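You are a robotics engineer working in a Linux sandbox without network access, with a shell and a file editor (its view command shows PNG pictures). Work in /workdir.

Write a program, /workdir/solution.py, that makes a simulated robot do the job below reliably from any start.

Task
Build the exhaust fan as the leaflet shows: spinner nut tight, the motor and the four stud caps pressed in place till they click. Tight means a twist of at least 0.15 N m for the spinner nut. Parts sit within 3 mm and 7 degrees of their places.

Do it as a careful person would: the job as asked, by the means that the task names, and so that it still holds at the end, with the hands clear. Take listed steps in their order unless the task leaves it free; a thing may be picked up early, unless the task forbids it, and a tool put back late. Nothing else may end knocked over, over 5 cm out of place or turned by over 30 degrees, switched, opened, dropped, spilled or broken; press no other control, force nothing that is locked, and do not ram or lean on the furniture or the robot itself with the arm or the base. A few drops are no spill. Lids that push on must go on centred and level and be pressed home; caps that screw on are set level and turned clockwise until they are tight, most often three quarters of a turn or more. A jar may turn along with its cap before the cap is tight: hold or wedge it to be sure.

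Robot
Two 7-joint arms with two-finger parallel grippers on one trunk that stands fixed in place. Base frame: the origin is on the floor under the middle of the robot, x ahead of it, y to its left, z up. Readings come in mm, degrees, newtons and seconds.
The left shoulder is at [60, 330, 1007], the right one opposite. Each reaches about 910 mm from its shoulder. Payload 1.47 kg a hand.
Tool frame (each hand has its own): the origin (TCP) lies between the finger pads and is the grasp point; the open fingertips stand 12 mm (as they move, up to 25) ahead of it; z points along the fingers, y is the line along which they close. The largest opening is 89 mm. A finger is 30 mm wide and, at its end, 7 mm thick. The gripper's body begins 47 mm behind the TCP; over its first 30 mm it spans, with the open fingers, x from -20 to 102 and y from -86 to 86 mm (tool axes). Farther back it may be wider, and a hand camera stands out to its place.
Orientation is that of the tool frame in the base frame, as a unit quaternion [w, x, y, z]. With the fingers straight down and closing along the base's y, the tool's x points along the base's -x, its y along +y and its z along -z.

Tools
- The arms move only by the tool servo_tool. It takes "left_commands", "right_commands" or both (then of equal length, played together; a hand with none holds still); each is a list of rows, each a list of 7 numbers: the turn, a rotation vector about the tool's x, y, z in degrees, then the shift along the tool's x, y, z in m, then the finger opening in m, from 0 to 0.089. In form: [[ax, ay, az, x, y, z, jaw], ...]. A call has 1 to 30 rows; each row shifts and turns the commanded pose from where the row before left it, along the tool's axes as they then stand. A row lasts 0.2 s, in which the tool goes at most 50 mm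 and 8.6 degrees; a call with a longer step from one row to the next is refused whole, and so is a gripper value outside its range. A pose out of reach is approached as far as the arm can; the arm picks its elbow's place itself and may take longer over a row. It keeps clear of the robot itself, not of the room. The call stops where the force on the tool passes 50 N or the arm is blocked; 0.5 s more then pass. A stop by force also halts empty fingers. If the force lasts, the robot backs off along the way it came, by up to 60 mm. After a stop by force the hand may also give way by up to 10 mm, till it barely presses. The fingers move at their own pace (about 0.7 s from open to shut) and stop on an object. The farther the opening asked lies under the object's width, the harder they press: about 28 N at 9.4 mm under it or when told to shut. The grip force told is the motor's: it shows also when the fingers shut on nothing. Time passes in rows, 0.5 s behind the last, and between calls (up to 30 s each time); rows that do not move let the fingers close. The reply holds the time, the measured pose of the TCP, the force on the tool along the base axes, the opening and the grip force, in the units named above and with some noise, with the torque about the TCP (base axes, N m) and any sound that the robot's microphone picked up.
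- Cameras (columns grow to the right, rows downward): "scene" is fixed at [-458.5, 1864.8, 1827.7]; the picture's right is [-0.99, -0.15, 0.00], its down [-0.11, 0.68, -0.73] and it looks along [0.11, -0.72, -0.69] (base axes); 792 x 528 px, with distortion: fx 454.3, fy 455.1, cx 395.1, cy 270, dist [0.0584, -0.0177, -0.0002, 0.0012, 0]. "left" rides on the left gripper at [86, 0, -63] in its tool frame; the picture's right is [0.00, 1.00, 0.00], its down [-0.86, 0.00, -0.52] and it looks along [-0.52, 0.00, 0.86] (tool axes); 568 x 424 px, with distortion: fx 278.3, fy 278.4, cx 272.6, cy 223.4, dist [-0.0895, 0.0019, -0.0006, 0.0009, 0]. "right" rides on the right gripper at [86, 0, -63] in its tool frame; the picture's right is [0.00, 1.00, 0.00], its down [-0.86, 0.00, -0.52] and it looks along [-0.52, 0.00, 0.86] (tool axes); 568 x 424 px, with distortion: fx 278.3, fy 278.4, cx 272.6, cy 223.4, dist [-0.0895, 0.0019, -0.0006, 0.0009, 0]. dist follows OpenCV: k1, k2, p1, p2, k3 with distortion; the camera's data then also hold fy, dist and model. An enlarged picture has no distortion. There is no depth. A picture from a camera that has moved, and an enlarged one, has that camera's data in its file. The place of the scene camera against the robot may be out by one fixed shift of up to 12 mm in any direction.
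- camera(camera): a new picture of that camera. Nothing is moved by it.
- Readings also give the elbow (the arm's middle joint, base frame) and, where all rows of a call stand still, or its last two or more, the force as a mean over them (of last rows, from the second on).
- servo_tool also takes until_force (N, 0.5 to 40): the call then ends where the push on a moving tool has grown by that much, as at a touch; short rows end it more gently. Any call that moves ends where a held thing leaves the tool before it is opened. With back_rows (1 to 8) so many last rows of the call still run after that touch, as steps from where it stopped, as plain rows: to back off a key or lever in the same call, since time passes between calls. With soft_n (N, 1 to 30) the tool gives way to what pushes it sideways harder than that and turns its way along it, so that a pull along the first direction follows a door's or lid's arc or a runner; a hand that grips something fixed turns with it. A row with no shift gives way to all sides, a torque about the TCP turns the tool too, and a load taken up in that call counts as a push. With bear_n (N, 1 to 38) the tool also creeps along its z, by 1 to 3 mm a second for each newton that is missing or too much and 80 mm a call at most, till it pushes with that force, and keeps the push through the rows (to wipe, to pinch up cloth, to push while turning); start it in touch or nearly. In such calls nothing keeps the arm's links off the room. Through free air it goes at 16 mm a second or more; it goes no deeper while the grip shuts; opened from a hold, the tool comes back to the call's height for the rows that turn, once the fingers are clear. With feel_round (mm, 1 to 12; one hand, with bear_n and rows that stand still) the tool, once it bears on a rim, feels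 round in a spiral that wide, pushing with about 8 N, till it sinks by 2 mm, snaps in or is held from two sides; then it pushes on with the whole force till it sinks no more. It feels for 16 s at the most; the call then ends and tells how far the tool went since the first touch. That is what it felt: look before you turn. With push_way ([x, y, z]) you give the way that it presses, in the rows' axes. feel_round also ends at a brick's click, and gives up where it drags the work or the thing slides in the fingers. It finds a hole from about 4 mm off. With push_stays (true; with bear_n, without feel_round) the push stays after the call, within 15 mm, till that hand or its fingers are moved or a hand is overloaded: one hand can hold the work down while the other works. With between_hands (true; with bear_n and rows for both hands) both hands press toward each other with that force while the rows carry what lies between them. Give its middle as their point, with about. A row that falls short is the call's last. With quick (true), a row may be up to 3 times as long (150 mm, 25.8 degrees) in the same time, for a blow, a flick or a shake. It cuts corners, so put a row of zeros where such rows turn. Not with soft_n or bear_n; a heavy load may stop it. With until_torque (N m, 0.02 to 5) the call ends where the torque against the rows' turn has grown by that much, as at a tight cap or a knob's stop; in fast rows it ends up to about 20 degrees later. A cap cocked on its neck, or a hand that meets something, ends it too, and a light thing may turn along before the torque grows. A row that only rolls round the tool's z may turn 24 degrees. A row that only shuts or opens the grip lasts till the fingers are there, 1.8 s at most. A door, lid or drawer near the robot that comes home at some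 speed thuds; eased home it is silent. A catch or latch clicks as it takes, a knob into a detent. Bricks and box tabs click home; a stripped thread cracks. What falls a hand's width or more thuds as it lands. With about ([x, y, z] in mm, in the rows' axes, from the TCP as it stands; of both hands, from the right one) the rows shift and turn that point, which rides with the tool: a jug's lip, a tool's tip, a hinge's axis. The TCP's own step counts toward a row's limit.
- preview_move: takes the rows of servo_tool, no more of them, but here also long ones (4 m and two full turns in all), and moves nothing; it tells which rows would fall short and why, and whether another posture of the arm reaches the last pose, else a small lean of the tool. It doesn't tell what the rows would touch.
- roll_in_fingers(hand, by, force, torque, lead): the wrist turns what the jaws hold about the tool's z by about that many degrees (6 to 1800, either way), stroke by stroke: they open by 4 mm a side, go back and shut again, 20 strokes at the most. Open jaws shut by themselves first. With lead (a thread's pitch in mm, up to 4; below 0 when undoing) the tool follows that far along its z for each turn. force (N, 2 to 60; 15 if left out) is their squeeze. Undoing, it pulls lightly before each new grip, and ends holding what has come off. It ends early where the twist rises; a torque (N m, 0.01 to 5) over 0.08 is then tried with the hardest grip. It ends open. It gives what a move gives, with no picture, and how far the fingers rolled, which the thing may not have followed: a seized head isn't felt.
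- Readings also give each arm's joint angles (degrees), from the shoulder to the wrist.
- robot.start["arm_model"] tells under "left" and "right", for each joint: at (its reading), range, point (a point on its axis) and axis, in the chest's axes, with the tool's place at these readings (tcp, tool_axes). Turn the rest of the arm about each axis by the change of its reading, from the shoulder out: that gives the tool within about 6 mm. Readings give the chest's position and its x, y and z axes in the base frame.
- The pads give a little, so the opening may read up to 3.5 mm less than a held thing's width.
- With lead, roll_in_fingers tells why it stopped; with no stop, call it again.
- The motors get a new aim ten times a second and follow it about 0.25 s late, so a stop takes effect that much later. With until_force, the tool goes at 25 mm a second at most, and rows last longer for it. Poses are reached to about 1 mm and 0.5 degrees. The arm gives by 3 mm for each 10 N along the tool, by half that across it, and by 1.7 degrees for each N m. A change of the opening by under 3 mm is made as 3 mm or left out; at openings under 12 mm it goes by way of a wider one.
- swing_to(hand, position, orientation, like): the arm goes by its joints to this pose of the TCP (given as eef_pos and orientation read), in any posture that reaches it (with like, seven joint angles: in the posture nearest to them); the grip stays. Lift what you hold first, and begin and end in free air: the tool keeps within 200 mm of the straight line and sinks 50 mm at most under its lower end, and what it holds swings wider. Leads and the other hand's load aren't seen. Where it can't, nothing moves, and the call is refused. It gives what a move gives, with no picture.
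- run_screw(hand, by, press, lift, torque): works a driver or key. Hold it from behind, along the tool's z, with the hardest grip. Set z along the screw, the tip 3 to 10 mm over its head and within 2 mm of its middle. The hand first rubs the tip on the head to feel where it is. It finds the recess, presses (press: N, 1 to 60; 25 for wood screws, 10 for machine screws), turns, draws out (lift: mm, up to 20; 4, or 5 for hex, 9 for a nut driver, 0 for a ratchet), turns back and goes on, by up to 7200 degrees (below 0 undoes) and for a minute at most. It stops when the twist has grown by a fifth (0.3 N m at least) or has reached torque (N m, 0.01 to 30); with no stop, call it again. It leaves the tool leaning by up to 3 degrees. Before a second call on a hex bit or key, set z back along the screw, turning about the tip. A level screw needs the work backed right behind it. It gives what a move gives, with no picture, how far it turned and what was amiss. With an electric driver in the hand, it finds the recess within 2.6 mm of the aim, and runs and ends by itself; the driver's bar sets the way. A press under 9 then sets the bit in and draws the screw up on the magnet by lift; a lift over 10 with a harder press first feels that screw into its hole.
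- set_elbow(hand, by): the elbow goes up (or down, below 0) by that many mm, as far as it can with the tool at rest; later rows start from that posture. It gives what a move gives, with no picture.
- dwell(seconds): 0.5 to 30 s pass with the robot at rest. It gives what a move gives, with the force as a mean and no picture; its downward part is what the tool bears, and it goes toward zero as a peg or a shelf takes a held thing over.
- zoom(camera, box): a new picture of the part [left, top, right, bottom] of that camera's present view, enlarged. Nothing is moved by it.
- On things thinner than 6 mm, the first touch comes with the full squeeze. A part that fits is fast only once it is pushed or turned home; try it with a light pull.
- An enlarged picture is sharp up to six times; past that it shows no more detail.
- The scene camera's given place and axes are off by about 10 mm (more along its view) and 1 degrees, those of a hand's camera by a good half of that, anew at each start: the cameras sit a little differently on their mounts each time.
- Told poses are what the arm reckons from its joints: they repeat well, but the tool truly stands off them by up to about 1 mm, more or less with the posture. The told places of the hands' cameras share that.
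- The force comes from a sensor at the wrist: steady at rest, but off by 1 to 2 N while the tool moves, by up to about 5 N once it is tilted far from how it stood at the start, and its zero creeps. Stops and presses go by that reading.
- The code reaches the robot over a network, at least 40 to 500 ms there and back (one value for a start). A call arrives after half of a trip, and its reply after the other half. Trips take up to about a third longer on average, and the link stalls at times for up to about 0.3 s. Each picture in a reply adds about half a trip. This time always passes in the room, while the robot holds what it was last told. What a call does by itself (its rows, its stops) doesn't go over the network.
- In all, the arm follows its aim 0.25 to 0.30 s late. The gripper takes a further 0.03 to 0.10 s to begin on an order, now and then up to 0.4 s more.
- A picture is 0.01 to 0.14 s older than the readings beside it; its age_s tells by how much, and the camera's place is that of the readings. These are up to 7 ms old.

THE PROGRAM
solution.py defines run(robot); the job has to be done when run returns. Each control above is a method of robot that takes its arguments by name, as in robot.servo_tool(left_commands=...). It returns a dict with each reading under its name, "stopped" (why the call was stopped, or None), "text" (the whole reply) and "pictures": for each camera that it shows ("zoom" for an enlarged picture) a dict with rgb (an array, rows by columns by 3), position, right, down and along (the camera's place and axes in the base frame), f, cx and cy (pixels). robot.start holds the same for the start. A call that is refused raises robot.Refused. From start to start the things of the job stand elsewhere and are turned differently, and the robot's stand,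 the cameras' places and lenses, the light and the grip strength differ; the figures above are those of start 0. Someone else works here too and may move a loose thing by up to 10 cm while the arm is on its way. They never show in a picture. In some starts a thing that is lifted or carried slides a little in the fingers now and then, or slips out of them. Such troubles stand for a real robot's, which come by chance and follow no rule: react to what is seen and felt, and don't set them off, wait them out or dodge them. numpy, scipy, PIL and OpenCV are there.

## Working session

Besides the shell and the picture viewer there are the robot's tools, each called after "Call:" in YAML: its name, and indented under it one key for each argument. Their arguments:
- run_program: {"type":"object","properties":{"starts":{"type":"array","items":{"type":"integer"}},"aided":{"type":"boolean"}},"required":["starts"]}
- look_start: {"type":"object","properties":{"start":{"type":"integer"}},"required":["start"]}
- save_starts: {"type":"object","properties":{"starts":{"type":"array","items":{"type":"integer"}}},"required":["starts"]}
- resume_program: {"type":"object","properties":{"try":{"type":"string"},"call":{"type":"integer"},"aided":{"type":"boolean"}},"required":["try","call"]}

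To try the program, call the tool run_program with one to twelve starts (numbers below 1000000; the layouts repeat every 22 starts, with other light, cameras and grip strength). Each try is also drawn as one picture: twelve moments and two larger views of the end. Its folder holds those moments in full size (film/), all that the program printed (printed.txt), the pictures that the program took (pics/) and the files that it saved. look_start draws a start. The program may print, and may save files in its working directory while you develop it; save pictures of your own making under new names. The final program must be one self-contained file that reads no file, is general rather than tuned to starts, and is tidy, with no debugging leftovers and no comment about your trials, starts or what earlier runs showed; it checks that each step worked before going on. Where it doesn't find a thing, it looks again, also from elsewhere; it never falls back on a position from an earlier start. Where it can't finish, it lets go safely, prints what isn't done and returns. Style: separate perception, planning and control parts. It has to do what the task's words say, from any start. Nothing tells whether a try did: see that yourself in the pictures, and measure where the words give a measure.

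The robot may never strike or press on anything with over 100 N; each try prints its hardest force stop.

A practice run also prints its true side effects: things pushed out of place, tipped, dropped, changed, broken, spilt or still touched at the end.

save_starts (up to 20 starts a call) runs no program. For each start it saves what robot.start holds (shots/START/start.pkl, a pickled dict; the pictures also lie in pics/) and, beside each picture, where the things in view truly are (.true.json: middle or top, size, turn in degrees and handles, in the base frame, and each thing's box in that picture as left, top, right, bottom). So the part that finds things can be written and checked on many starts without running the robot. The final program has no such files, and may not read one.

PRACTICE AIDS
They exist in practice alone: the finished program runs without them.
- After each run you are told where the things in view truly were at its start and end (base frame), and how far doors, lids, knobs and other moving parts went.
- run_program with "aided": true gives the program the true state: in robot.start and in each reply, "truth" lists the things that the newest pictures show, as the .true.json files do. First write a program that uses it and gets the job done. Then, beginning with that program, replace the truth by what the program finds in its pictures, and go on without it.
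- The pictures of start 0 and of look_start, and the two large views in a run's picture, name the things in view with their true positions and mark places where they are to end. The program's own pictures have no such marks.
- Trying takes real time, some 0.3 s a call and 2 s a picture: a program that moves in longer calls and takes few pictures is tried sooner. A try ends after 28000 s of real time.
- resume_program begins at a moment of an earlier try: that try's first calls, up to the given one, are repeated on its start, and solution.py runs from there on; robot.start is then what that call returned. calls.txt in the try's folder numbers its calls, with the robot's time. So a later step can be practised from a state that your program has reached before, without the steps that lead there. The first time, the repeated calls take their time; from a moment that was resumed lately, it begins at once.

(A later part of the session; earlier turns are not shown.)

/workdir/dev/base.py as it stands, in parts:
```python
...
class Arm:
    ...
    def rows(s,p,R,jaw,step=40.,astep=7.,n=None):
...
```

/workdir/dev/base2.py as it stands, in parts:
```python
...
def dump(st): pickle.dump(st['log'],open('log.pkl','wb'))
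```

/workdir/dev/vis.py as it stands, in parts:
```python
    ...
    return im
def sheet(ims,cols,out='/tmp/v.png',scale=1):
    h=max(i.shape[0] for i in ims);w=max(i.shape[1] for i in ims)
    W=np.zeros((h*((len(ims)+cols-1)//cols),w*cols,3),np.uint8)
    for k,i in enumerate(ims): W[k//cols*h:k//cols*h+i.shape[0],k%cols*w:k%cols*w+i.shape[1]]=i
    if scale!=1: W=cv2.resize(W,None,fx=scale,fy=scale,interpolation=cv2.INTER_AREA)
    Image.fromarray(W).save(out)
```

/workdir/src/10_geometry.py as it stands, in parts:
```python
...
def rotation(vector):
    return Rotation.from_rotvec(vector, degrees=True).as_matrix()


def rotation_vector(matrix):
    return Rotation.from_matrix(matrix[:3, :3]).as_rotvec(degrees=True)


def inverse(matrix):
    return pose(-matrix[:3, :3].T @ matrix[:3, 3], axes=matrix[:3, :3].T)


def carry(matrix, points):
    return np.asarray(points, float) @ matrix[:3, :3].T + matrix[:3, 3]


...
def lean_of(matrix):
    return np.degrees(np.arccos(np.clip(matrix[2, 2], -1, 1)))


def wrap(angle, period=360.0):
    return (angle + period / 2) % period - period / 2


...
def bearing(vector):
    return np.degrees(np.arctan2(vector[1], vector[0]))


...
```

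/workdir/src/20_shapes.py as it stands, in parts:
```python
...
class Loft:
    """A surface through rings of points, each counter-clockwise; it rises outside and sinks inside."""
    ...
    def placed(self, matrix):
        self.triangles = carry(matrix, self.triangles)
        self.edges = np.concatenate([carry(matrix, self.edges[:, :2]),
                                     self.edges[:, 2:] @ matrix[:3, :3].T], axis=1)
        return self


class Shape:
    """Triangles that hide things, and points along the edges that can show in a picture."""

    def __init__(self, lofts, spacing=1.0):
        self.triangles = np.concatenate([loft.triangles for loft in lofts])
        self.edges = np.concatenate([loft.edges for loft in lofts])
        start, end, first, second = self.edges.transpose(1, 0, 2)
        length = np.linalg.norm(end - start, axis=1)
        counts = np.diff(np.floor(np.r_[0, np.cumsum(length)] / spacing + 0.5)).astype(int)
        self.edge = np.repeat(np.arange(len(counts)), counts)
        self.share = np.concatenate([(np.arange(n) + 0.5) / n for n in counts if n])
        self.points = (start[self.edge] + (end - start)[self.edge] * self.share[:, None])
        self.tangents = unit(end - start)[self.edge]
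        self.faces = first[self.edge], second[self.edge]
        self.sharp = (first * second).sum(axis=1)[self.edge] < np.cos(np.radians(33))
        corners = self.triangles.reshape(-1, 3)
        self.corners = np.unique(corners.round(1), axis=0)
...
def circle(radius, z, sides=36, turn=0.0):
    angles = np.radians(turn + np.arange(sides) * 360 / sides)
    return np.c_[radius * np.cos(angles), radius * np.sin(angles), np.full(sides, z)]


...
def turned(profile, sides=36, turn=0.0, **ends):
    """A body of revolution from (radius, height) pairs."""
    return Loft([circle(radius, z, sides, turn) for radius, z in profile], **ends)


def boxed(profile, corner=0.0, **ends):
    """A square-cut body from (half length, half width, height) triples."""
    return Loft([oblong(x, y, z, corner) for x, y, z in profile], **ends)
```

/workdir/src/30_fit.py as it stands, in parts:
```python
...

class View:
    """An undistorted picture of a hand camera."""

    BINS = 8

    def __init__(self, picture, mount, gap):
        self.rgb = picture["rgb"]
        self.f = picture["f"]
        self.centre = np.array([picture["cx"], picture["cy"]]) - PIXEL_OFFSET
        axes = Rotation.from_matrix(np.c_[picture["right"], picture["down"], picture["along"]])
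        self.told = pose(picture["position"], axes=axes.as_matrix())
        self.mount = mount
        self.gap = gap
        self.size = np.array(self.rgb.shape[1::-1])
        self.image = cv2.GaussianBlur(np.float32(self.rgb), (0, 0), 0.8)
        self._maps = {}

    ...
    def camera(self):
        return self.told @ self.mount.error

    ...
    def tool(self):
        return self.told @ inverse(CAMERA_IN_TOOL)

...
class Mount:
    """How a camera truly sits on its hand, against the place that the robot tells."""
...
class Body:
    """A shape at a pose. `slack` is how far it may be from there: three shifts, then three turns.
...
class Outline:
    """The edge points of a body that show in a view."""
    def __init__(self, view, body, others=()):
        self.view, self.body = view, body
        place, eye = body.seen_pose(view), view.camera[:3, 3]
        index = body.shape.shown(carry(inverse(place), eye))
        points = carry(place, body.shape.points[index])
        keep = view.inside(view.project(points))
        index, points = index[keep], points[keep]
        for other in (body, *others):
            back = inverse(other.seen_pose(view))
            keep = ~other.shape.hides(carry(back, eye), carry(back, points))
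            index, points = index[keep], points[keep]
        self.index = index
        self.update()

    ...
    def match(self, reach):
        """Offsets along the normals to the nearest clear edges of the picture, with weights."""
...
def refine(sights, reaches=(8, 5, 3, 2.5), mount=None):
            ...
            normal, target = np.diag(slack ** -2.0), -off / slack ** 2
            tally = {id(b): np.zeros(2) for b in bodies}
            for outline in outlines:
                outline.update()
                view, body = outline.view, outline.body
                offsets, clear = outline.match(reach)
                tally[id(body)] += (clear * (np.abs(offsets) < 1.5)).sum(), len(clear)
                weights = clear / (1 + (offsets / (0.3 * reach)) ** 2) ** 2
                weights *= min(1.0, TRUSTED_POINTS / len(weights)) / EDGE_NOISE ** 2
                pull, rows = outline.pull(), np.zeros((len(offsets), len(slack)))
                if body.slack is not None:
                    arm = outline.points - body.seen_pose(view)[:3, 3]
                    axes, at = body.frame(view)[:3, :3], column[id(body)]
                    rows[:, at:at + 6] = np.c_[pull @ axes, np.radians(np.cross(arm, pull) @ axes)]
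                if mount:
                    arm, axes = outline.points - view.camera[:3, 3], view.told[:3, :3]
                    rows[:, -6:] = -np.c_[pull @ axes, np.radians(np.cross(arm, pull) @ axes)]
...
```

View /tmp/m.png

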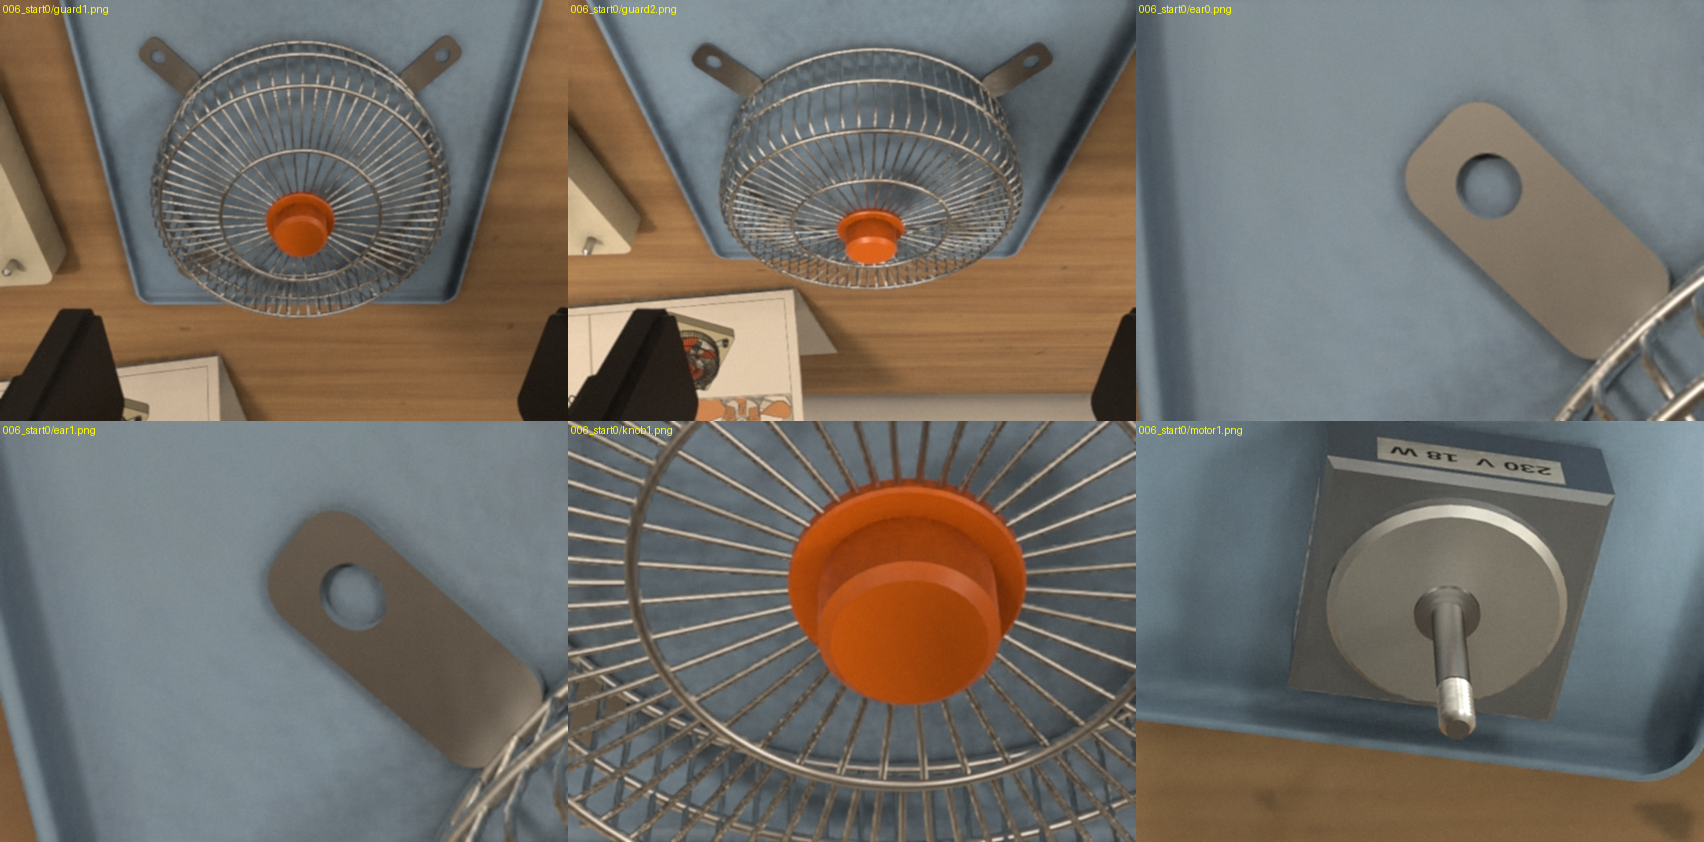

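```bash
cd /workdir; cat > src/15_robot.py <<'E'


# ======================================================================================
# The robot's build
# ======================================================================================

SHOULDERS = {"left": np.array([60.0, 330.0, 1007.0]), "right": np.array([60.0, -330.0, 1007.0])}
FULL_OPENING = 89.0
CAMERA_PITCH = 31.12
CAMERA_IN_TOOL = pose([86, 0, -63], axes=rotation([0, -CAMERA_PITCH, 0]) @ rotation([0, 0, 90]))


def tip_reach(opening):
    """How far the fingertips stand ahead of the TCP; they swing on 55 mm links."""
    return np.sqrt(55 ** 2 - (opening / 2 - 9) ** 2) - 30


def attitude(heading, tilt=0.0):
    """Tool axes with the camera's side toward `heading` and the fingers tilted that way from straight down."""
    return rotation(UP * heading) @ rotation([0, -tilt, 0]) @ np.diag([1.0, -1.0, -1.0])


def heading_of(tool):
    return bearing(tool[:3, 1]) + 90
E
python3 - <<'E'
s=open('/workdir/src/20_shapes.py').read()
s=s.replace('''    """Triangles that hide things, and points along the edges that can show in a picture."""

    def __init__(self, lofts, spacing=1.0):
        self.triangles = np.concatenate([loft.triangles for loft in lofts])
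''','''    """Triangles that hide things, and points along the edges that can show in a picture.

    `blanks` are rough surfaces that hide and take up room but whose edges are not looked for.
    """

    def __init__(self, lofts, spacing=1.0, blanks=()):
        self.triangles = np.concatenate([loft.triangles for loft in (*lofts, *blanks)])
''')
open('/workdir/src/20_shapes.py','w').write(s)
s=open('/workdir/src/30_fit.py').read()
s=s.replace('''class View:
    """An undistorted picture of a hand camera."""
''','''EDGE_FLOOR = 3.0
TRUSTED_POINTS = 60
MOUNT_SLACK = np.array([8, 8, 8, 0.7, 0.7, 0.7])


class View:
    """An undistorted picture of a hand camera."""
''').replace(" - PIXEL_OFFSET","").replace(" / EDGE_NOISE ** 2","")
s=s.replace('''        self.gap = gap
''','''        self.fingers = [Body(FINGER, pose(yaw=side) @ pose([0, gap / 2, tip_reach(gap)]), in_hand=True)
                        for side in (0, 180)]
''')
s=s.replace("for other in (body, *others):","for other in {id(b): b for b in (body, *others, *view.fingers)}.values():")
open('/workdir/src/30_fit.py','w').write(s)
E
cat > src/25_parts.py <<'E'


def finger_shape():
    """One finger, with its origin in the middle of the gripping face's tip."""
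    upright = pose(axes=rotation([-90, 0, 0]))

    def slab(half_width, corner, tip, length, inner, outer):
        faces = [(half_width, length / 2, inner), (half_width, length / 2, outer)]
        return boxed(faces, corner).placed(pose([0, 0, tip - length / 2]) @ upright)

    return Shape([slab(14.6, 2.9, -1.05, 37.3, 0, 2), slab(15.8, 3.2, -0.2, 39.4, 2, 6.9),
                  slab(7.8, 5.0, -8.35, 45, 6.9, 13.85)], 0.7,
                 blanks=[slab(15, 0, -39, 60, 3, 26), slab(12, 0, -50, 50, 26, 45)])


def frame_shape():
    open_ends = dict(bottom=False, top=False)
    lofts = [boxed([(96, 96, 1), (98, 98, 1), (98, 98, 26), (81, 81, 26)], 10, **open_ends),
             turned([(79.5, 43.75), (77.2, 43.75), (77.2, 0.5)], 48, **open_ends),
             boxed([(29.95, 29.95, 4), (29.95, 29.95, 12), (27.8, 27.8, 12), (26.3, 26.3, 10.3), (26.3, 26.3, 4)],
                   bottom=False)]
    for turn in (0, 90, 180, 270):
        lofts.append(turned([(3, 26), (3, 36.6), (0.8, 39)], 16).placed(pose(yaw=turn) @ pose([77, 77, 0])))
        lofts.append(boxed([(24, 7.95, 0.5), (24, 7.95, 3.55)]).placed(pose(yaw=turn) @ pose([54, 0, 0])))
    return Shape(lofts, 1.5, blanks=[turned([(80.2, 26), (80.2, 43.6), (79.5, 43.6)], 24, **open_ends)])


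def motor_shape():
    return Shape([boxed([(26, 26, 0), (26, 26, 18.5), (24.5, 24.5, 20)]),
                  turned([(22, 20), (22, 22.5), (20.5, 24)]), turned([(6, 24), (6, 25)], 16),
                  turned([(2.95, 25), (2.95, 55), (2, 56)], 16)], 0.8)


def hub_shape():
    tabs = [boxed([(4, 1.72, 4), (4, 1.72, 15.15), (2.93, 0.63, 16.3)]).placed(pose(yaw=turn) @ pose([20, 0, 0]))
            for turn in range(0, 360, 72)]
    return Shape([turned([(28, 0.6), (28, 4)], 48),
                  turned([(8, 4), (8, 22), (3.25, 22), (3.25, 4)], 24, top=False), *tabs], 0.6)


def vane_shape():
    high = np.array([(7, 5, 13.8), (13.75, 7.9, 15.45), (25.65, 17.85, 17.85), (39.9, 25, 18),
                     (48.15, 23, 17.25), (52.15, 15.05, 14.7), (54, 7.1, 12.2)])
    low = high * [1, -1, -1] + UP * 19.8
    return Shape([boxed([(4.17, 1.89, 0), (7.5, 5.3, 0), (7.5, 5.3, 18), (4.17, 1.89, 18), (4.17, 1.89, 0)],
                        bottom=False, top=False),
                  Loft([[a, b, b - UP * 1.75, a - UP * 1.75] for a, b in zip(high, low)], bottom=False)], 0.6)


def nut_shape():
    return Shape([turned([(24, 0.1), (24, 3.55)], 48), turned([(13.65, 3.55), (13.65, 15.9), (11.6, 18)])], 0.7)


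def guard_shape():
    lofts = [turned([(19, 47), (19, 49)]), turned([(14, 49), (14, 61.8), (12, 64)])]
    for turn in (45, 135, 225, 315):
        lofts.append(boxed([(17.15, 8.4, 0), (17.15, 8.4, 0.8)], 4.7).placed(pose(yaw=turn) @ pose([100.9, 0, 0])))
        lofts.append(turned([(3.62, 0.82), (3.6, 0.82), (3.6, 0.81)], 20, bottom=False, top=False)
                     .placed(pose(yaw=turn) @ pose([108.9, 0, 0])))
    return Shape(lofts, 0.8, blanks=[turned([(86, 0), (86, 24), (79, 39), (47, 46), (19, 46.5)], 24, bottom=False)])


def cap_shape():
    return Shape([turned([(8, 0), (8, 12), (6, 15)])], 0.4)


FINGER = finger_shape()
E
cat > src/60_control.py <<'E'


# ======================================================================================
# Control: one hand and its camera
# ======================================================================================

class Hand:
    """An arm, its gripper and its camera. Its poses are in the frame of its own pictures."""

    def __init__(self, robot, side):
        self.robot, self.side = robot, side
        self.reply = robot.start
        self.lens = robot.start["pictures"][side]
        self.mount = Mount()
        self.offset = np.zeros(3)
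        self.opening = min(self.gap, FULL_OPENING)
        model = robot.start["arm_model"][side]
        self.roll_sign = np.sign(model["axis"][6][2])

    def reading(self, name):
        return np.array(self.reply[f"{self.side}_{name}"], float)

    @property
    def pose(self):
        axes = Rotation.from_quat(np.roll(self.reading("orientation"), -1)).as_matrix()
        return pose(self.reading("eef_pos") + self.offset, axes=axes)

    @property
    def position(self):
        return self.pose[:3, 3]

    @property
    def gap(self):
        return float(self.reading("finger_gap"))

    @property
    def roll(self):
        """The wrist's roll, not wrapped."""
        joint = self.roll_sign * self.reading("joint angles")[6]
        return joint + wrap(wrist_roll(self.side, self.pose) - joint)

    def rows_to(self, target, step, keep_roll):
        """Rows along a straight line, turning the way that keeps the wrist inside its range."""
        start = self.pose
        turn = wrap(heading_of(target) - heading_of(start))
        if not keep_roll:
            turn += 360 * round((wrist_roll(self.side, target) - self.roll - turn) / 360)
        lean = rotation_vector(start[:3, :3].T @ rotation(-UP * turn) @ target[:3, :3])
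        way = target[:3, 3] - start[:3, 3]
        count = int(np.ceil(max(np.linalg.norm(way) / step, (abs(turn) + np.linalg.norm(lean)) / 8, 1)))
        stations = [pose(start[:3, 3] + way * s, axes=rotation(UP * turn * s) @ start[:3, :3] @ rotation(lean * s))
                    for s in np.linspace(0, 1, count + 1)]
        steps = [inverse(a) @ b for a, b in zip(stations, stations[1:])]
        return [self.row(s[:3, 3], rotation_vector(s)) for s in steps]

    def row(self, shift=(0, 0, 0), turn=(0, 0, 0)):
        return [float(value) for value in (*turn, *np.divide(shift, 1000), self.opening / 1000)]

    def play(self, rows, **options):
        """Plays rows; tells whether they ran to their end."""
        for first in range(0, len(rows), 30):
            self.reply = self.robot.servo_tool(**{f"{self.side}_commands": rows[first:first + 30]}, **options)
            if self.reply["stopped"]:
                return False
        return True

    def move(self, target, step=40.0, opening=None, keep_roll=False, **options):
        if opening is not None:
            self.opening = min(opening, FULL_OPENING)
        return self.play(self.rows_to(target, step, keep_roll), **options)

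    def grip(self, opening):
        self.opening = min(opening, FULL_OPENING)
        self.play([self.row()])
        return self.gap

    def heard(self, sound):
        return sound in self.reply["text"].lower()

    def look(self, points=None, margin=0.0):
        """An enlarged picture that covers the points with a margin (mm), or the camera's whole field."""
        size = np.array(self.lens["rgb"].shape[1::-1])
        low, high = np.zeros(2), size
        if points is not None:
            local = carry(inverse(self.pose @ CAMERA_IN_TOOL @ self.mount.error), points)
            local[:, 2] = np.maximum(local[:, 2], 20.0)
            slopes = np.clip(local[:, :2] / local[:, 2:], -1.3, 1.3)
            slopes *= 1 + self.lens.get("dist", [0])[0] * (slopes ** 2).sum(axis=1, keepdims=True)
            pixels = self.lens["f"] * slopes + [self.lens["cx"], self.lens["cy"]]
            ends = np.clip([pixels.min(axis=0), pixels.max(axis=0)], 0, size)
            half = (ends[1] - ends[0]) / 2 + margin * self.lens["f"] / local[:, 2].mean()
            half = size * np.clip((half / size).max(), 1 / 12, 1 / 2)
            middle = np.clip(ends.mean(axis=0), half, size - half)
            low, high = middle - half, middle + half
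        reply = self.robot.zoom(camera=self.side, box=[int(round(edge)) for edge in (*low, *high)])
        view = View(reply["pictures"]["zoom"], self.mount, self.gap)
        self.offset = view.tool[:3, 3] - self.reading("eef_pos")
        return view
E
cat > src/50_plan.py <<'E'


# ======================================================================================
# Planning
# ======================================================================================

def wrist_roll(side, tool):
    """How far the wrist has to roll from the middle of its range."""
    return wrap(heading_of(tool) - bearing(tool[:3, 3] - SHOULDERS[side]))


def stretch(side, tool):
    """The distance from shoulder to wrist that a tool pose asks for."""
    x, y, z = carry(inverse(tool), SHOULDERS[side])
    return np.hypot(np.hypot(x, y) - 76, z + 247)


def viewpoint(point, distance, heading, tilt):
    """The tool pose from which the camera looks straight at a point."""
    axes = attitude(heading, tilt)
    return pose(point - axes @ carry(CAMERA_IN_TOOL, UP * distance), axes=axes)
E
cat > dev/lib.py <<'E'
"""dev: loads the src pieces into one namespace, with recording and drawing helpers"""
import glob,pickle,sys,os,time,json
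from PIL import Image
SRC=''.join(open(f).read() for f in sorted(glob.glob('/workdir/src/*.py')))
open('/tmp/built_%d.py'%os.getuid(),'w').write(SRC)
exec(compile(SRC,'/tmp/built_%d.py'%os.getuid(),'exec'))
def overlay(view,bodies,hiding=(),k=2,label=None):
    im=cv2.resize(view.rgb,None,fx=k,fy=k,interpolation=cv2.INTER_CUBIC).copy()
    for b in bodies:
        o=Outline(view,b,[x for x in (*bodies,*hiding) if x is not b])
        if len(o.index)==0: continue
        off,cl=o.match(2.5)
        for p,a,c in zip(o.pixels,off,cl):
            col=(0,255,0) if abs(a)<1.5 and c>.4 else (255,0,255)
            cv2.circle(im,(int(((p[0]+.5)*k-.5)*16),int(((p[1]+.5)*k-.5)*16)),9*k,col,-1,cv2.LINE_AA,4)
    if label: cv2.putText(im,label,(4,14*k),0,.45*k,(255,255,0),k)
    return im
def sheet(ims,cols,out='/tmp/v.png',scale=1):
    h=max(i.shape[0] for i in ims);w=max(i.shape[1] for i in ims)
    W=np.zeros((h*((len(ims)+cols-1)//cols),w*cols,3),np.uint8)
    for k,i in enumerate(ims): W[k//cols*h:k//cols*h+i.shape[0],k%cols*w:k%cols*w+i.shape[1]]=i
    if scale!=1: W=cv2.resize(W,None,fx=scale,fy=scale,interpolation=cv2.INTER_AREA)
    Image.fromarray(W).save(out)
class Recorder:
    def __init__(s,robot):
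        s._r=robot; s.start=robot.start; s.Refused=robot.Refused; s.log=[('start',{},dict(robot.start))]
    def __getattr__(s,name):
        f=getattr(s._r,name)
        def call(**kw):
            r=f(**kw); s.log.append((name,kw,dict(r))); return r
        return call
    def save(s): pickle.dump(s.log,open('rec.pkl','wb'))
def fmt(T): return f'{T[:3,3].round(2).tolist()} rv{rotation_vector(T).round(1).tolist()}'
def show(h,tag=''):
    r=h.reply; s=h.side
    extra=[l for l in r['text'].split('\n') if not (l.startswith(('left_','right_','clock','chest','left j','right j')))]
    print(f'{tag:10s}',r['clock'],s[0],h.position.round(1).tolist(),'h%.1f'%heading_of(h.pose),'t%.1f'%(180-lean_of(h.pose)),'F',r[s+'_wrist_force'],'M',r[s+'_moment'],'gap',h.gap,r[s+'_grip_force'],' | '.join(dict.fromkeys(extra))[:330])
E
cat > solution.py <<'E'
import sys; sys.path.insert(0,'/workdir/dev')
from lib import *
def run(robot):
    robot=Recorder(robot)
    try: go(robot)
    finally: robot.save()
def go(robot):
    H={s:Hand(robot,s) for s in ('left','right')}
    for s,h in H.items():
        sg=1 if s=='left' else -1
        print(s,'roll',h.roll,h.reading('joint angles'),h.reading('elbow'))
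        h.move(pose([450,330*sg,max(1000,h.position[2])],axes=h.pose[:3,:3]),keep_roll=True)
        h.move(pose([500,330*sg,1000],axes=attitude(0,15))); show(h,'home'); print(h.reading('joint angles'),h.reading('elbow'))
    for s,pts in (('left',[(690,360),(690,100)]),('right',[(700,-180)])):
        h=H[s]; sg=1 if s=='left' else -1
        for k,(x,y) in enumerate(pts):
            h.move(viewpoint(np.array([x,y,740.]),310,0,CAMERA_PITCH),opening=89); show(h,'over'); print(h.reading('joint angles'),h.reading('elbow'))
            h.look()
            if k==len(pts)-1:
                for g in (80,30):
                    h.grip(g); h.play([h.row()]); tips=[carry(h.pose,[x,y*(g/2+10),z]) for x in (-16,16) for y in (-1,1) for z in (-5,tip_reach(g))]
                    h.look(tips,12); print('offset',h.offset.round(2))
        h.move(pose([500,330*sg,1000],axes=attitude(0,15)))
E
python3 -c "
import sys; sys.path.insert(0,'dev')
from lib import *
print(CAMERA_IN_TOOL.round(3)); print(attitude(180,0).round(2),attitude(0,30).round(2),tip_reach(89),tip_reach(20))
for f in (frame_shape,motor_shape,hub_shape,vane_shape,nut_shape,guard_shape,cap_shape,finger_shape):
    s=f(); print(f.__name__,len(s.triangles),len(s.points))
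"
```

```text
[[  0.     -0.856  -0.517  86.   ]
 [  1.      0.      0.      0.   ]
 [  0.     -0.517   0.856 -63.   ]
 [  0.      0.      0.      1.   ]]
[[-1.  0.  0.]
 [ 0.  1.  0.]
 [ 0.  0. -1.]] [[ 0.87  0.    0.5 ]
 [ 0.   -1.    0.  ]
 [ 0.5   0.   -0.87]] 12.008927622589937 24.99090833947008
frame_shape 892 7291
motor_shape 400 2387
hub_shape 480 3658
vane_shape 84 1801
nut_shape 408 1802
guard_shape 1216 2773
cap_shape 216 1750
finger_shape 272 1472
```

Call:
run_program:
  starts: [1,2,3,4,5,6,7,8,9,10,14,18]

```text
start 1: the program ran to its end; ended at 36 s after 24 calls; force stops 0; side effects: none; picture: runs/010_start1/film.png
truly, at the start (base frame, mm): exhaust fan frame middle [717.0, 116.0, 762.0], turned -101.0 degrees; blade hub middle [799.0, -199.0, 755.0], turned -91.0 degrees; orange fan vane middle [608.0, -101.0, 753.0], turned -91.0 degrees; orange fan vane middle [607.0, -201.0, 753.0], turned -91.0 degrees; orange fan vane middle [670.0, -102.0, 753.0], turned -91.0 degrees; orange fan vane middle [669.0, -202.0, 753.0], turned -91.0 degrees; orange fan vane middle [732.0, -102.0, 753.0], turned -91.0 degrees; wire guard middle [722.0, 375.0, 776.0], turned -90.0 degrees; square motor middle [800.0, -93.0, 772.0], turned -91.0 degrees; spinner nut middle [731.0, -199.0, 753.0], turned -91.0 degrees; stud cap middle [590.0, 450.0, 751.0], turned -90.0 degrees; stud cap middle [590.0, 400.0, 751.0], turned -90.0 degrees; stud cap middle [590.0, 350.0, 751.0], turned -90.0 degrees; stud cap middle [590.0, 300.0, 751.0], turned -90.0 degrees
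truly, at the end (base frame, mm): exhaust fan frame middle [717.0, 116.0, 762.0], turned -101.0 degrees; blade hub middle [799.0, -199.0, 755.0], turned -91.0 degrees; orange fan vane middle [608.0, -101.0, 753.0], turned -91.0 degrees; orange fan vane middle [607.0, -201.0, 753.0], turned -91.0 degrees; orange fan vane middle [670.0, -102.0, 753.0], turned -91.0 degrees; orange fan vane middle [669.0, -202.0, 753.0], turned -91.0 degrees; orange fan vane middle [732.0, -102.0, 753.0], turned -91.0 degrees; wire guard middle [722.0, 375.0, 776.0], turned -90.0 degrees; square motor middle [800.0, -93.0, 772.0], turned -91.0 degrees; spinner nut middle [731.0, -199.0, 753.0], turned -91.0 degrees; stud cap middle [590.0, 450.0, 751.0], turned -90.0 degrees; stud cap middle [590.0, 400.0, 751.0], turned -90.0 degrees; stud cap middle [590.0, 350.0, 751.0], turned -90.0 degrees; stud cap middle [590.0, 300.0, 751.0], turned -90.0 degrees; guard tray middle [690.0, 375.0, 746.0], turned -90.0 degrees; vane tray middle [707.0, -150.0, 747.0], turned -91.0 degrees
left roll -154.4621320221773 [  40.3  -12.1  -13.1  113.5   -2.8   78.2 -152. ] [  58.9  347.1 1304. ]
home       7.3 l [500.6, 329.9, 1000.7] h0.0 t14.8 F [-0.1, 0.1, -0.1] M [-0.02, -0.01, -0.02] gap 88.7 0.0 
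[  5.7 -17.4  -5.2 133.6  -2.3  49.    1.8] [  23.   338.9 1302.1]
right roll -138.31177665701165 [-36.4 -10.2  -4.5  90.2  -0.8  99.9 139. ] [  57.  -332.9 1305. ]
home       15.3 r [499.6, -328.9, 1000.4] h-0.1 t15.1 F [0.0, 0.0, 0.5] M [-0.02, 0.02, 0.0] gap 88.7 0.0 
[ -3.4 -17.7   3.2 134.1   1.3  48.6  -0.8] [  21.1 -325.1 1302. ]
over       16.8 l [649.4, 359.9, 952.4] h0.0 t31.2 F [-0.4, 0.1, 0.1] M [-0.03, -0.09, -0.04] gap 88.7 0.0 
[  4.6   7.2  -7.5 123.9   7.3  18.   -9. ] [ 149.   330.2 1290.8]
over       19.1 l [648.4, 100.6, 951.8] h0.0 t31.3 F [-0.2, 0.3, 0.3] M [-0.04, -0.04, -0.05] gap 88.7 0.0 
[ 29.7  15.5  -7.2 111.1 -23.1  26.4  41.6] [ 174.9  272.  1275. ]
offset [-0.86 -1.64  0.03]
offset [-0.85 -1.64  0.03]
over       28.9 r [659.1, -181.0, 952.6] h0.1 t31.2 F [0.3, 0.2, 0.0] M [-0.04, 0.04, -0.02] gap 88.7 0.2 
[  4.3  12.5  10.8 115.9 -24.9  23.2  34.5] [ 173.  -312.  1281.8]
offset [-0.61  1.16  0.15]
offset [-0.61  1.06  0.15]

start 2: the program ran to its end; ended at 38 s after 24 calls; force stops 0; side effects: none; picture: runs/010_start2/film.png
truly, at the start (base frame, mm): exhaust fan frame middle [740.0, 67.0, 762.0], turned -82.0 degrees; blade hub middle [777.0, -252.0, 755.0], turned -93.0 degrees; orange fan vane middle [591.0, -145.0, 753.0], turned -93.0 degrees; orange fan vane middle [585.0, -245.0, 753.0], turned -93.0 degrees; orange fan vane middle [653.0, -148.0, 753.0], turned -93.0 degrees; orange fan vane middle [647.0, -248.0, 753.0], turned -93.0 degrees; orange fan vane middle [715.0, -152.0, 753.0], turned -93.0 degrees; wire guard middle [736.0, 326.0, 776.0], turned -88.0 degrees; square motor middle [783.0, -146.0, 772.0], turned -93.0 degrees; spinner nut middle [709.0, -248.0, 753.0], turned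 -93.0 degrees; stud cap middle [602.0, 397.0, 751.0], turned -88.0 degrees; stud cap middle [603.0, 347.0, 751.0], turned -88.0 degrees; stud cap middle [605.0, 297.0, 751.0], turned -88.0 degrees; stud cap middle [606.0, 247.0, 751.0], turned -88.0 degrees; guard tray middle [704.0, 325.0, 746.0], turned -88.0 degrees
truly, at the end (base frame, mm): exhaust fan frame middle [740.0, 67.0, 762.0], turned -82.0 degrees; blade hub middle [777.0, -252.0, 755.0], turned -93.0 degrees; orange fan vane middle [591.0, -145.0, 753.0], turned -93.0 degrees; orange fan vane middle [585.0, -245.0, 753.0], turned -93.0 degrees; orange fan vane middle [653.0, -148.0, 753.0], turned -93.0 degrees; orange fan vane middle [647.0, -248.0, 753.0], turned -93.0 degrees; orange fan vane middle [715.0, -152.0, 753.0], turned -93.0 degrees; wire guard middle [736.0, 326.0, 776.0], turned -88.0 degrees; square motor middle [783.0, -146.0, 772.0], turned -93.0 degrees; spinner nut middle [709.0, -248.0, 753.0], turned -93.0 degrees; stud cap middle [602.0, 397.0, 751.0], turned -88.0 degrees; stud cap middle [603.0, 347.0, 751.0], turned -88.0 degrees; stud cap middle [605.0, 297.0, 751.0], turned -88.0 degrees; stud cap middle [606.0, 247.0, 751.0], turned -88.0 degrees; guard tray middle [704.0, 325.0, 746.0], turned -88.0 degrees; vane tray middle [688.0, -199.0, 747.0], turned -93.0 degrees
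left roll -158.2413102310964 [  38.8  -17.5  -15.2  124.6   -4.7   72.4 -154.1] [  37.2  366.  1302. ]
home       7.3 l [500.4, 330.0, 1000.3] h0.3 t15.1 F [0.0, -1.1, -0.1] M [0.15, -0.01, 0.04] gap 88.7 0.0 
[  6.2 -17.6  -5.6 134.   -3.   48.5   2.5] [  21.9  339.  1301.9]
right roll 151.07987330286983 [  63.3  -31.2  -24.9  121.5  -12.6   87.3 -137.8] [  29.9 -438.9 1282.1]
home       14.8 r [500.3, -329.7, 999.6] h-0.2 t15.1 F [-0.1, -0.6, -0.4] M [0.09, -0.02, 0.03] gap 88.7 0.1 
[ 24.2 -19.  -22.3 134.  -10.1  48.9   8.1] [  23.1 -368.  1299.9]
over       16.3 l [648.7, 359.6, 951.5] h-0.3 t31.0 F [0.4, -1.5, 0.1] M [0.21, 0.02, 0.11] gap 88.7 0.1 
[  5.2   7.2  -8.1 123.8   8.   18.3  -9.6] [ 148.9  329.  1291. ]
over       19.8 l [649.7, 100.7, 952.0] h-0.2 t31.2 F [0.3, -1.5, -0.2] M [0.2, 0.01, 0.12] gap 88.7 0.1 
[ 30.1  15.9  -7.8 110.8 -22.   26.1  40.4] [ 176.1  270.8 1275.2]
offset [-1.77 -1.    0.01]
offset [-1.77 -0.99  0.11]
over       30.2 r [658.6, -180.3, 951.1] h-0.1 t31.3 F [-0.1, -1.5, 0.0] M [0.19, 0.0, 0.12] gap 88.7 0.2 
[ 30.2  12.8 -15.9 116.7 -13.3  21.4  26.7] [ 165.9 -285.1 1282.1]
offset [-0.14  1.58 -0.03]
offset [-0.14  1.58 -0.03]

start 3: the program ran to its end; ended at 38 s after 24 calls; force stops 0; side effects: none; picture: runs/010_start3/film.png
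truly, at the start (base frame, mm): exhaust fan frame middle [704.0, 83.0, 762.0], turned -88.0 degrees; blade hub middle [796.0, -255.0, 755.0], turned -93.0 degrees; orange fan vane middle [609.0, -148.0, 753.0], turned -93.0 degrees; orange fan vane middle [604.0, -248.0, 753.0], turned -93.0 degrees; orange fan vane middle [671.0, -151.0, 753.0], turned -93.0 degrees; orange fan vane middle [666.0, -251.0, 753.0], turned -93.0 degrees; orange fan vane middle [733.0, -155.0, 753.0], turned -93.0 degrees; wire guard middle [722.0, 325.0, 776.0], turned -90.0 degrees; square motor middle [801.0, -149.0, 772.0], turned -93.0 degrees; spinner nut middle [728.0, -251.0, 753.0], turned -93.0 degrees; stud cap middle [590.0, 400.0, 751.0], turned -90.0 degrees; stud cap middle [590.0, 350.0, 751.0], turned -90.0 degrees; stud cap middle [590.0, 300.0, 751.0], turned -90.0 degrees; stud cap middle [590.0, 250.0, 751.0], turned -90.0 degrees
truly, at the end (base frame, mm): exhaust fan frame middle [704.0, 83.0, 762.0], turned -88.0 degrees; blade hub middle [796.0, -255.0, 755.0], turned -93.0 degrees; orange fan vane middle [609.0, -148.0, 753.0], turned -93.0 degrees; orange fan vane middle [604.0, -248.0, 753.0], turned -93.0 degrees; orange fan vane middle [671.0, -151.0, 753.0], turned -93.0 degrees; orange fan vane middle [666.0, -251.0, 753.0], turned -93.0 degrees; orange fan vane middle [733.0, -155.0, 753.0], turned -93.0 degrees; wire guard middle [722.0, 325.0, 776.0], turned -90.0 degrees; square motor middle [801.0, -149.0, 772.0], turned -93.0 degrees; spinner nut middle [728.0, -251.0, 753.0], turned -93.0 degrees; stud cap middle [590.0, 400.0, 751.0], turned -90.0 degrees; stud cap middle [590.0, 350.0, 751.0], turned -90.0 degrees; stud cap middle [590.0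, 300.0, 751.0], turned -90.0 degrees; stud cap middle [590.0, 250.0, 751.0], turned -90.0 degrees; guard tray middle [690.0, 325.0, 746.0], turned -90.0 degrees; vane tray middle [707.0, -202.0, 747.0], turned -93.0 degrees
left roll -147.91489522239362 [  61.3  -24.8  -22.8  119.8   -9.4   83.3 -138.6] [  40.   409.1 1293.1]
home       7.6 l [500.6, 330.5, 1000.4] h-0.0 t15.2 F [-0.1, 1.2, -0.5] M [-0.16, -0.02, -0.07] gap 88.8 0.1 
[ 20.2 -18.6 -18.8 134.   -8.2  48.7   6.1] [  22.  362. 1301.]
right roll -134.42043818277568 [-42.2 -36.8  -2.6 140.4  -1.6  76.4 136.1] [ -41.  -242.1 1272.9]
home       16.2 r [500.3, -330.2, 1000.2] h0.0 t15.1 F [0.3, -0.3, -0.4] M [0.04, 0.03, 0.0] gap 88.8 0.0 
[ -6.8 -17.7   6.2 134.    2.8  48.6  -2.2] [  22.  -320.  1301.7]
over       17.8 l [648.6, 360.3, 951.3] h-0.0 t30.9 F [-0.3, 2.3, -0.3] M [-0.29, -0.07, -0.2] gap 88.8 0.0 
[ 19.    7.8 -22.  123.8  11.6  18.4 -12.1] [ 150.1  319.7 1290.9]
over       20.3 l [649.7, 98.5, 951.9] h0.1 t31.1 F [-0.2, 1.9, -0.5] M [-0.25, -0.05, -0.18] gap 88.8 0.0 
[ 47.6  16.9 -25.9 111.7 -12.   24.9  34.3] [ 164.8  249.  1274.1]
offset [ 1.29 -0.79  0.03]
offset [ 1.29 -0.78  0.03]
over       29.7 r [658.3, -179.0, 951.1] h0.2 t30.9 F [0.2, 0.0, 0.0] M [0.01, 0.03, 0.0] gap 88.8 0.0 
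[  1.1  12.9  14.4 115.6 -26.9  24.   36.1] [ 174.9 -315.1 1281. ]
offset [-1.13 -0.74 -0.15]
offset [-0.99 -0.23 -0.17]

start 4: the program ran to its end; ended at 33 s after 24 calls; force stops 0; side effects: none; picture: runs/010_start4/film.png
truly, at the start (base frame, mm): exhaust fan frame middle [722.0, 183.0, 762.0], turned -90.0 degrees; blade hub middle [793.0, -141.0, 755.0], turned -83.0 degrees; orange fan vane middle [591.0, -67.0, 753.0], turned -83.0 degrees; orange fan vane middle [603.0, -166.0, 753.0], turned -83.0 degrees; orange fan vane middle [653.0, -60.0, 753.0], turned -83.0 degrees; orange fan vane middle [664.0, -159.0, 753.0], turned -83.0 degrees; orange fan vane middle [715.0, -53.0, 753.0], turned -83.0 degrees; wire guard middle [747.0, 428.0, 776.0], turned -88.0 degrees; square motor middle [781.0, -36.0, 772.0], turned -83.0 degrees; spinner nut middle [725.0, -149.0, 753.0], turned -83.0 degrees; stud cap middle [612.0, 497.0, 751.0], turned -88.0 degrees; stud cap middle [614.0, 447.0, 751.0], turned -88.0 degrees; stud cap middle [616.0, 397.0, 751.0], turned -88.0 degrees; stud cap middle [618.0, 347.0, 751.0], turned -88.0 degrees
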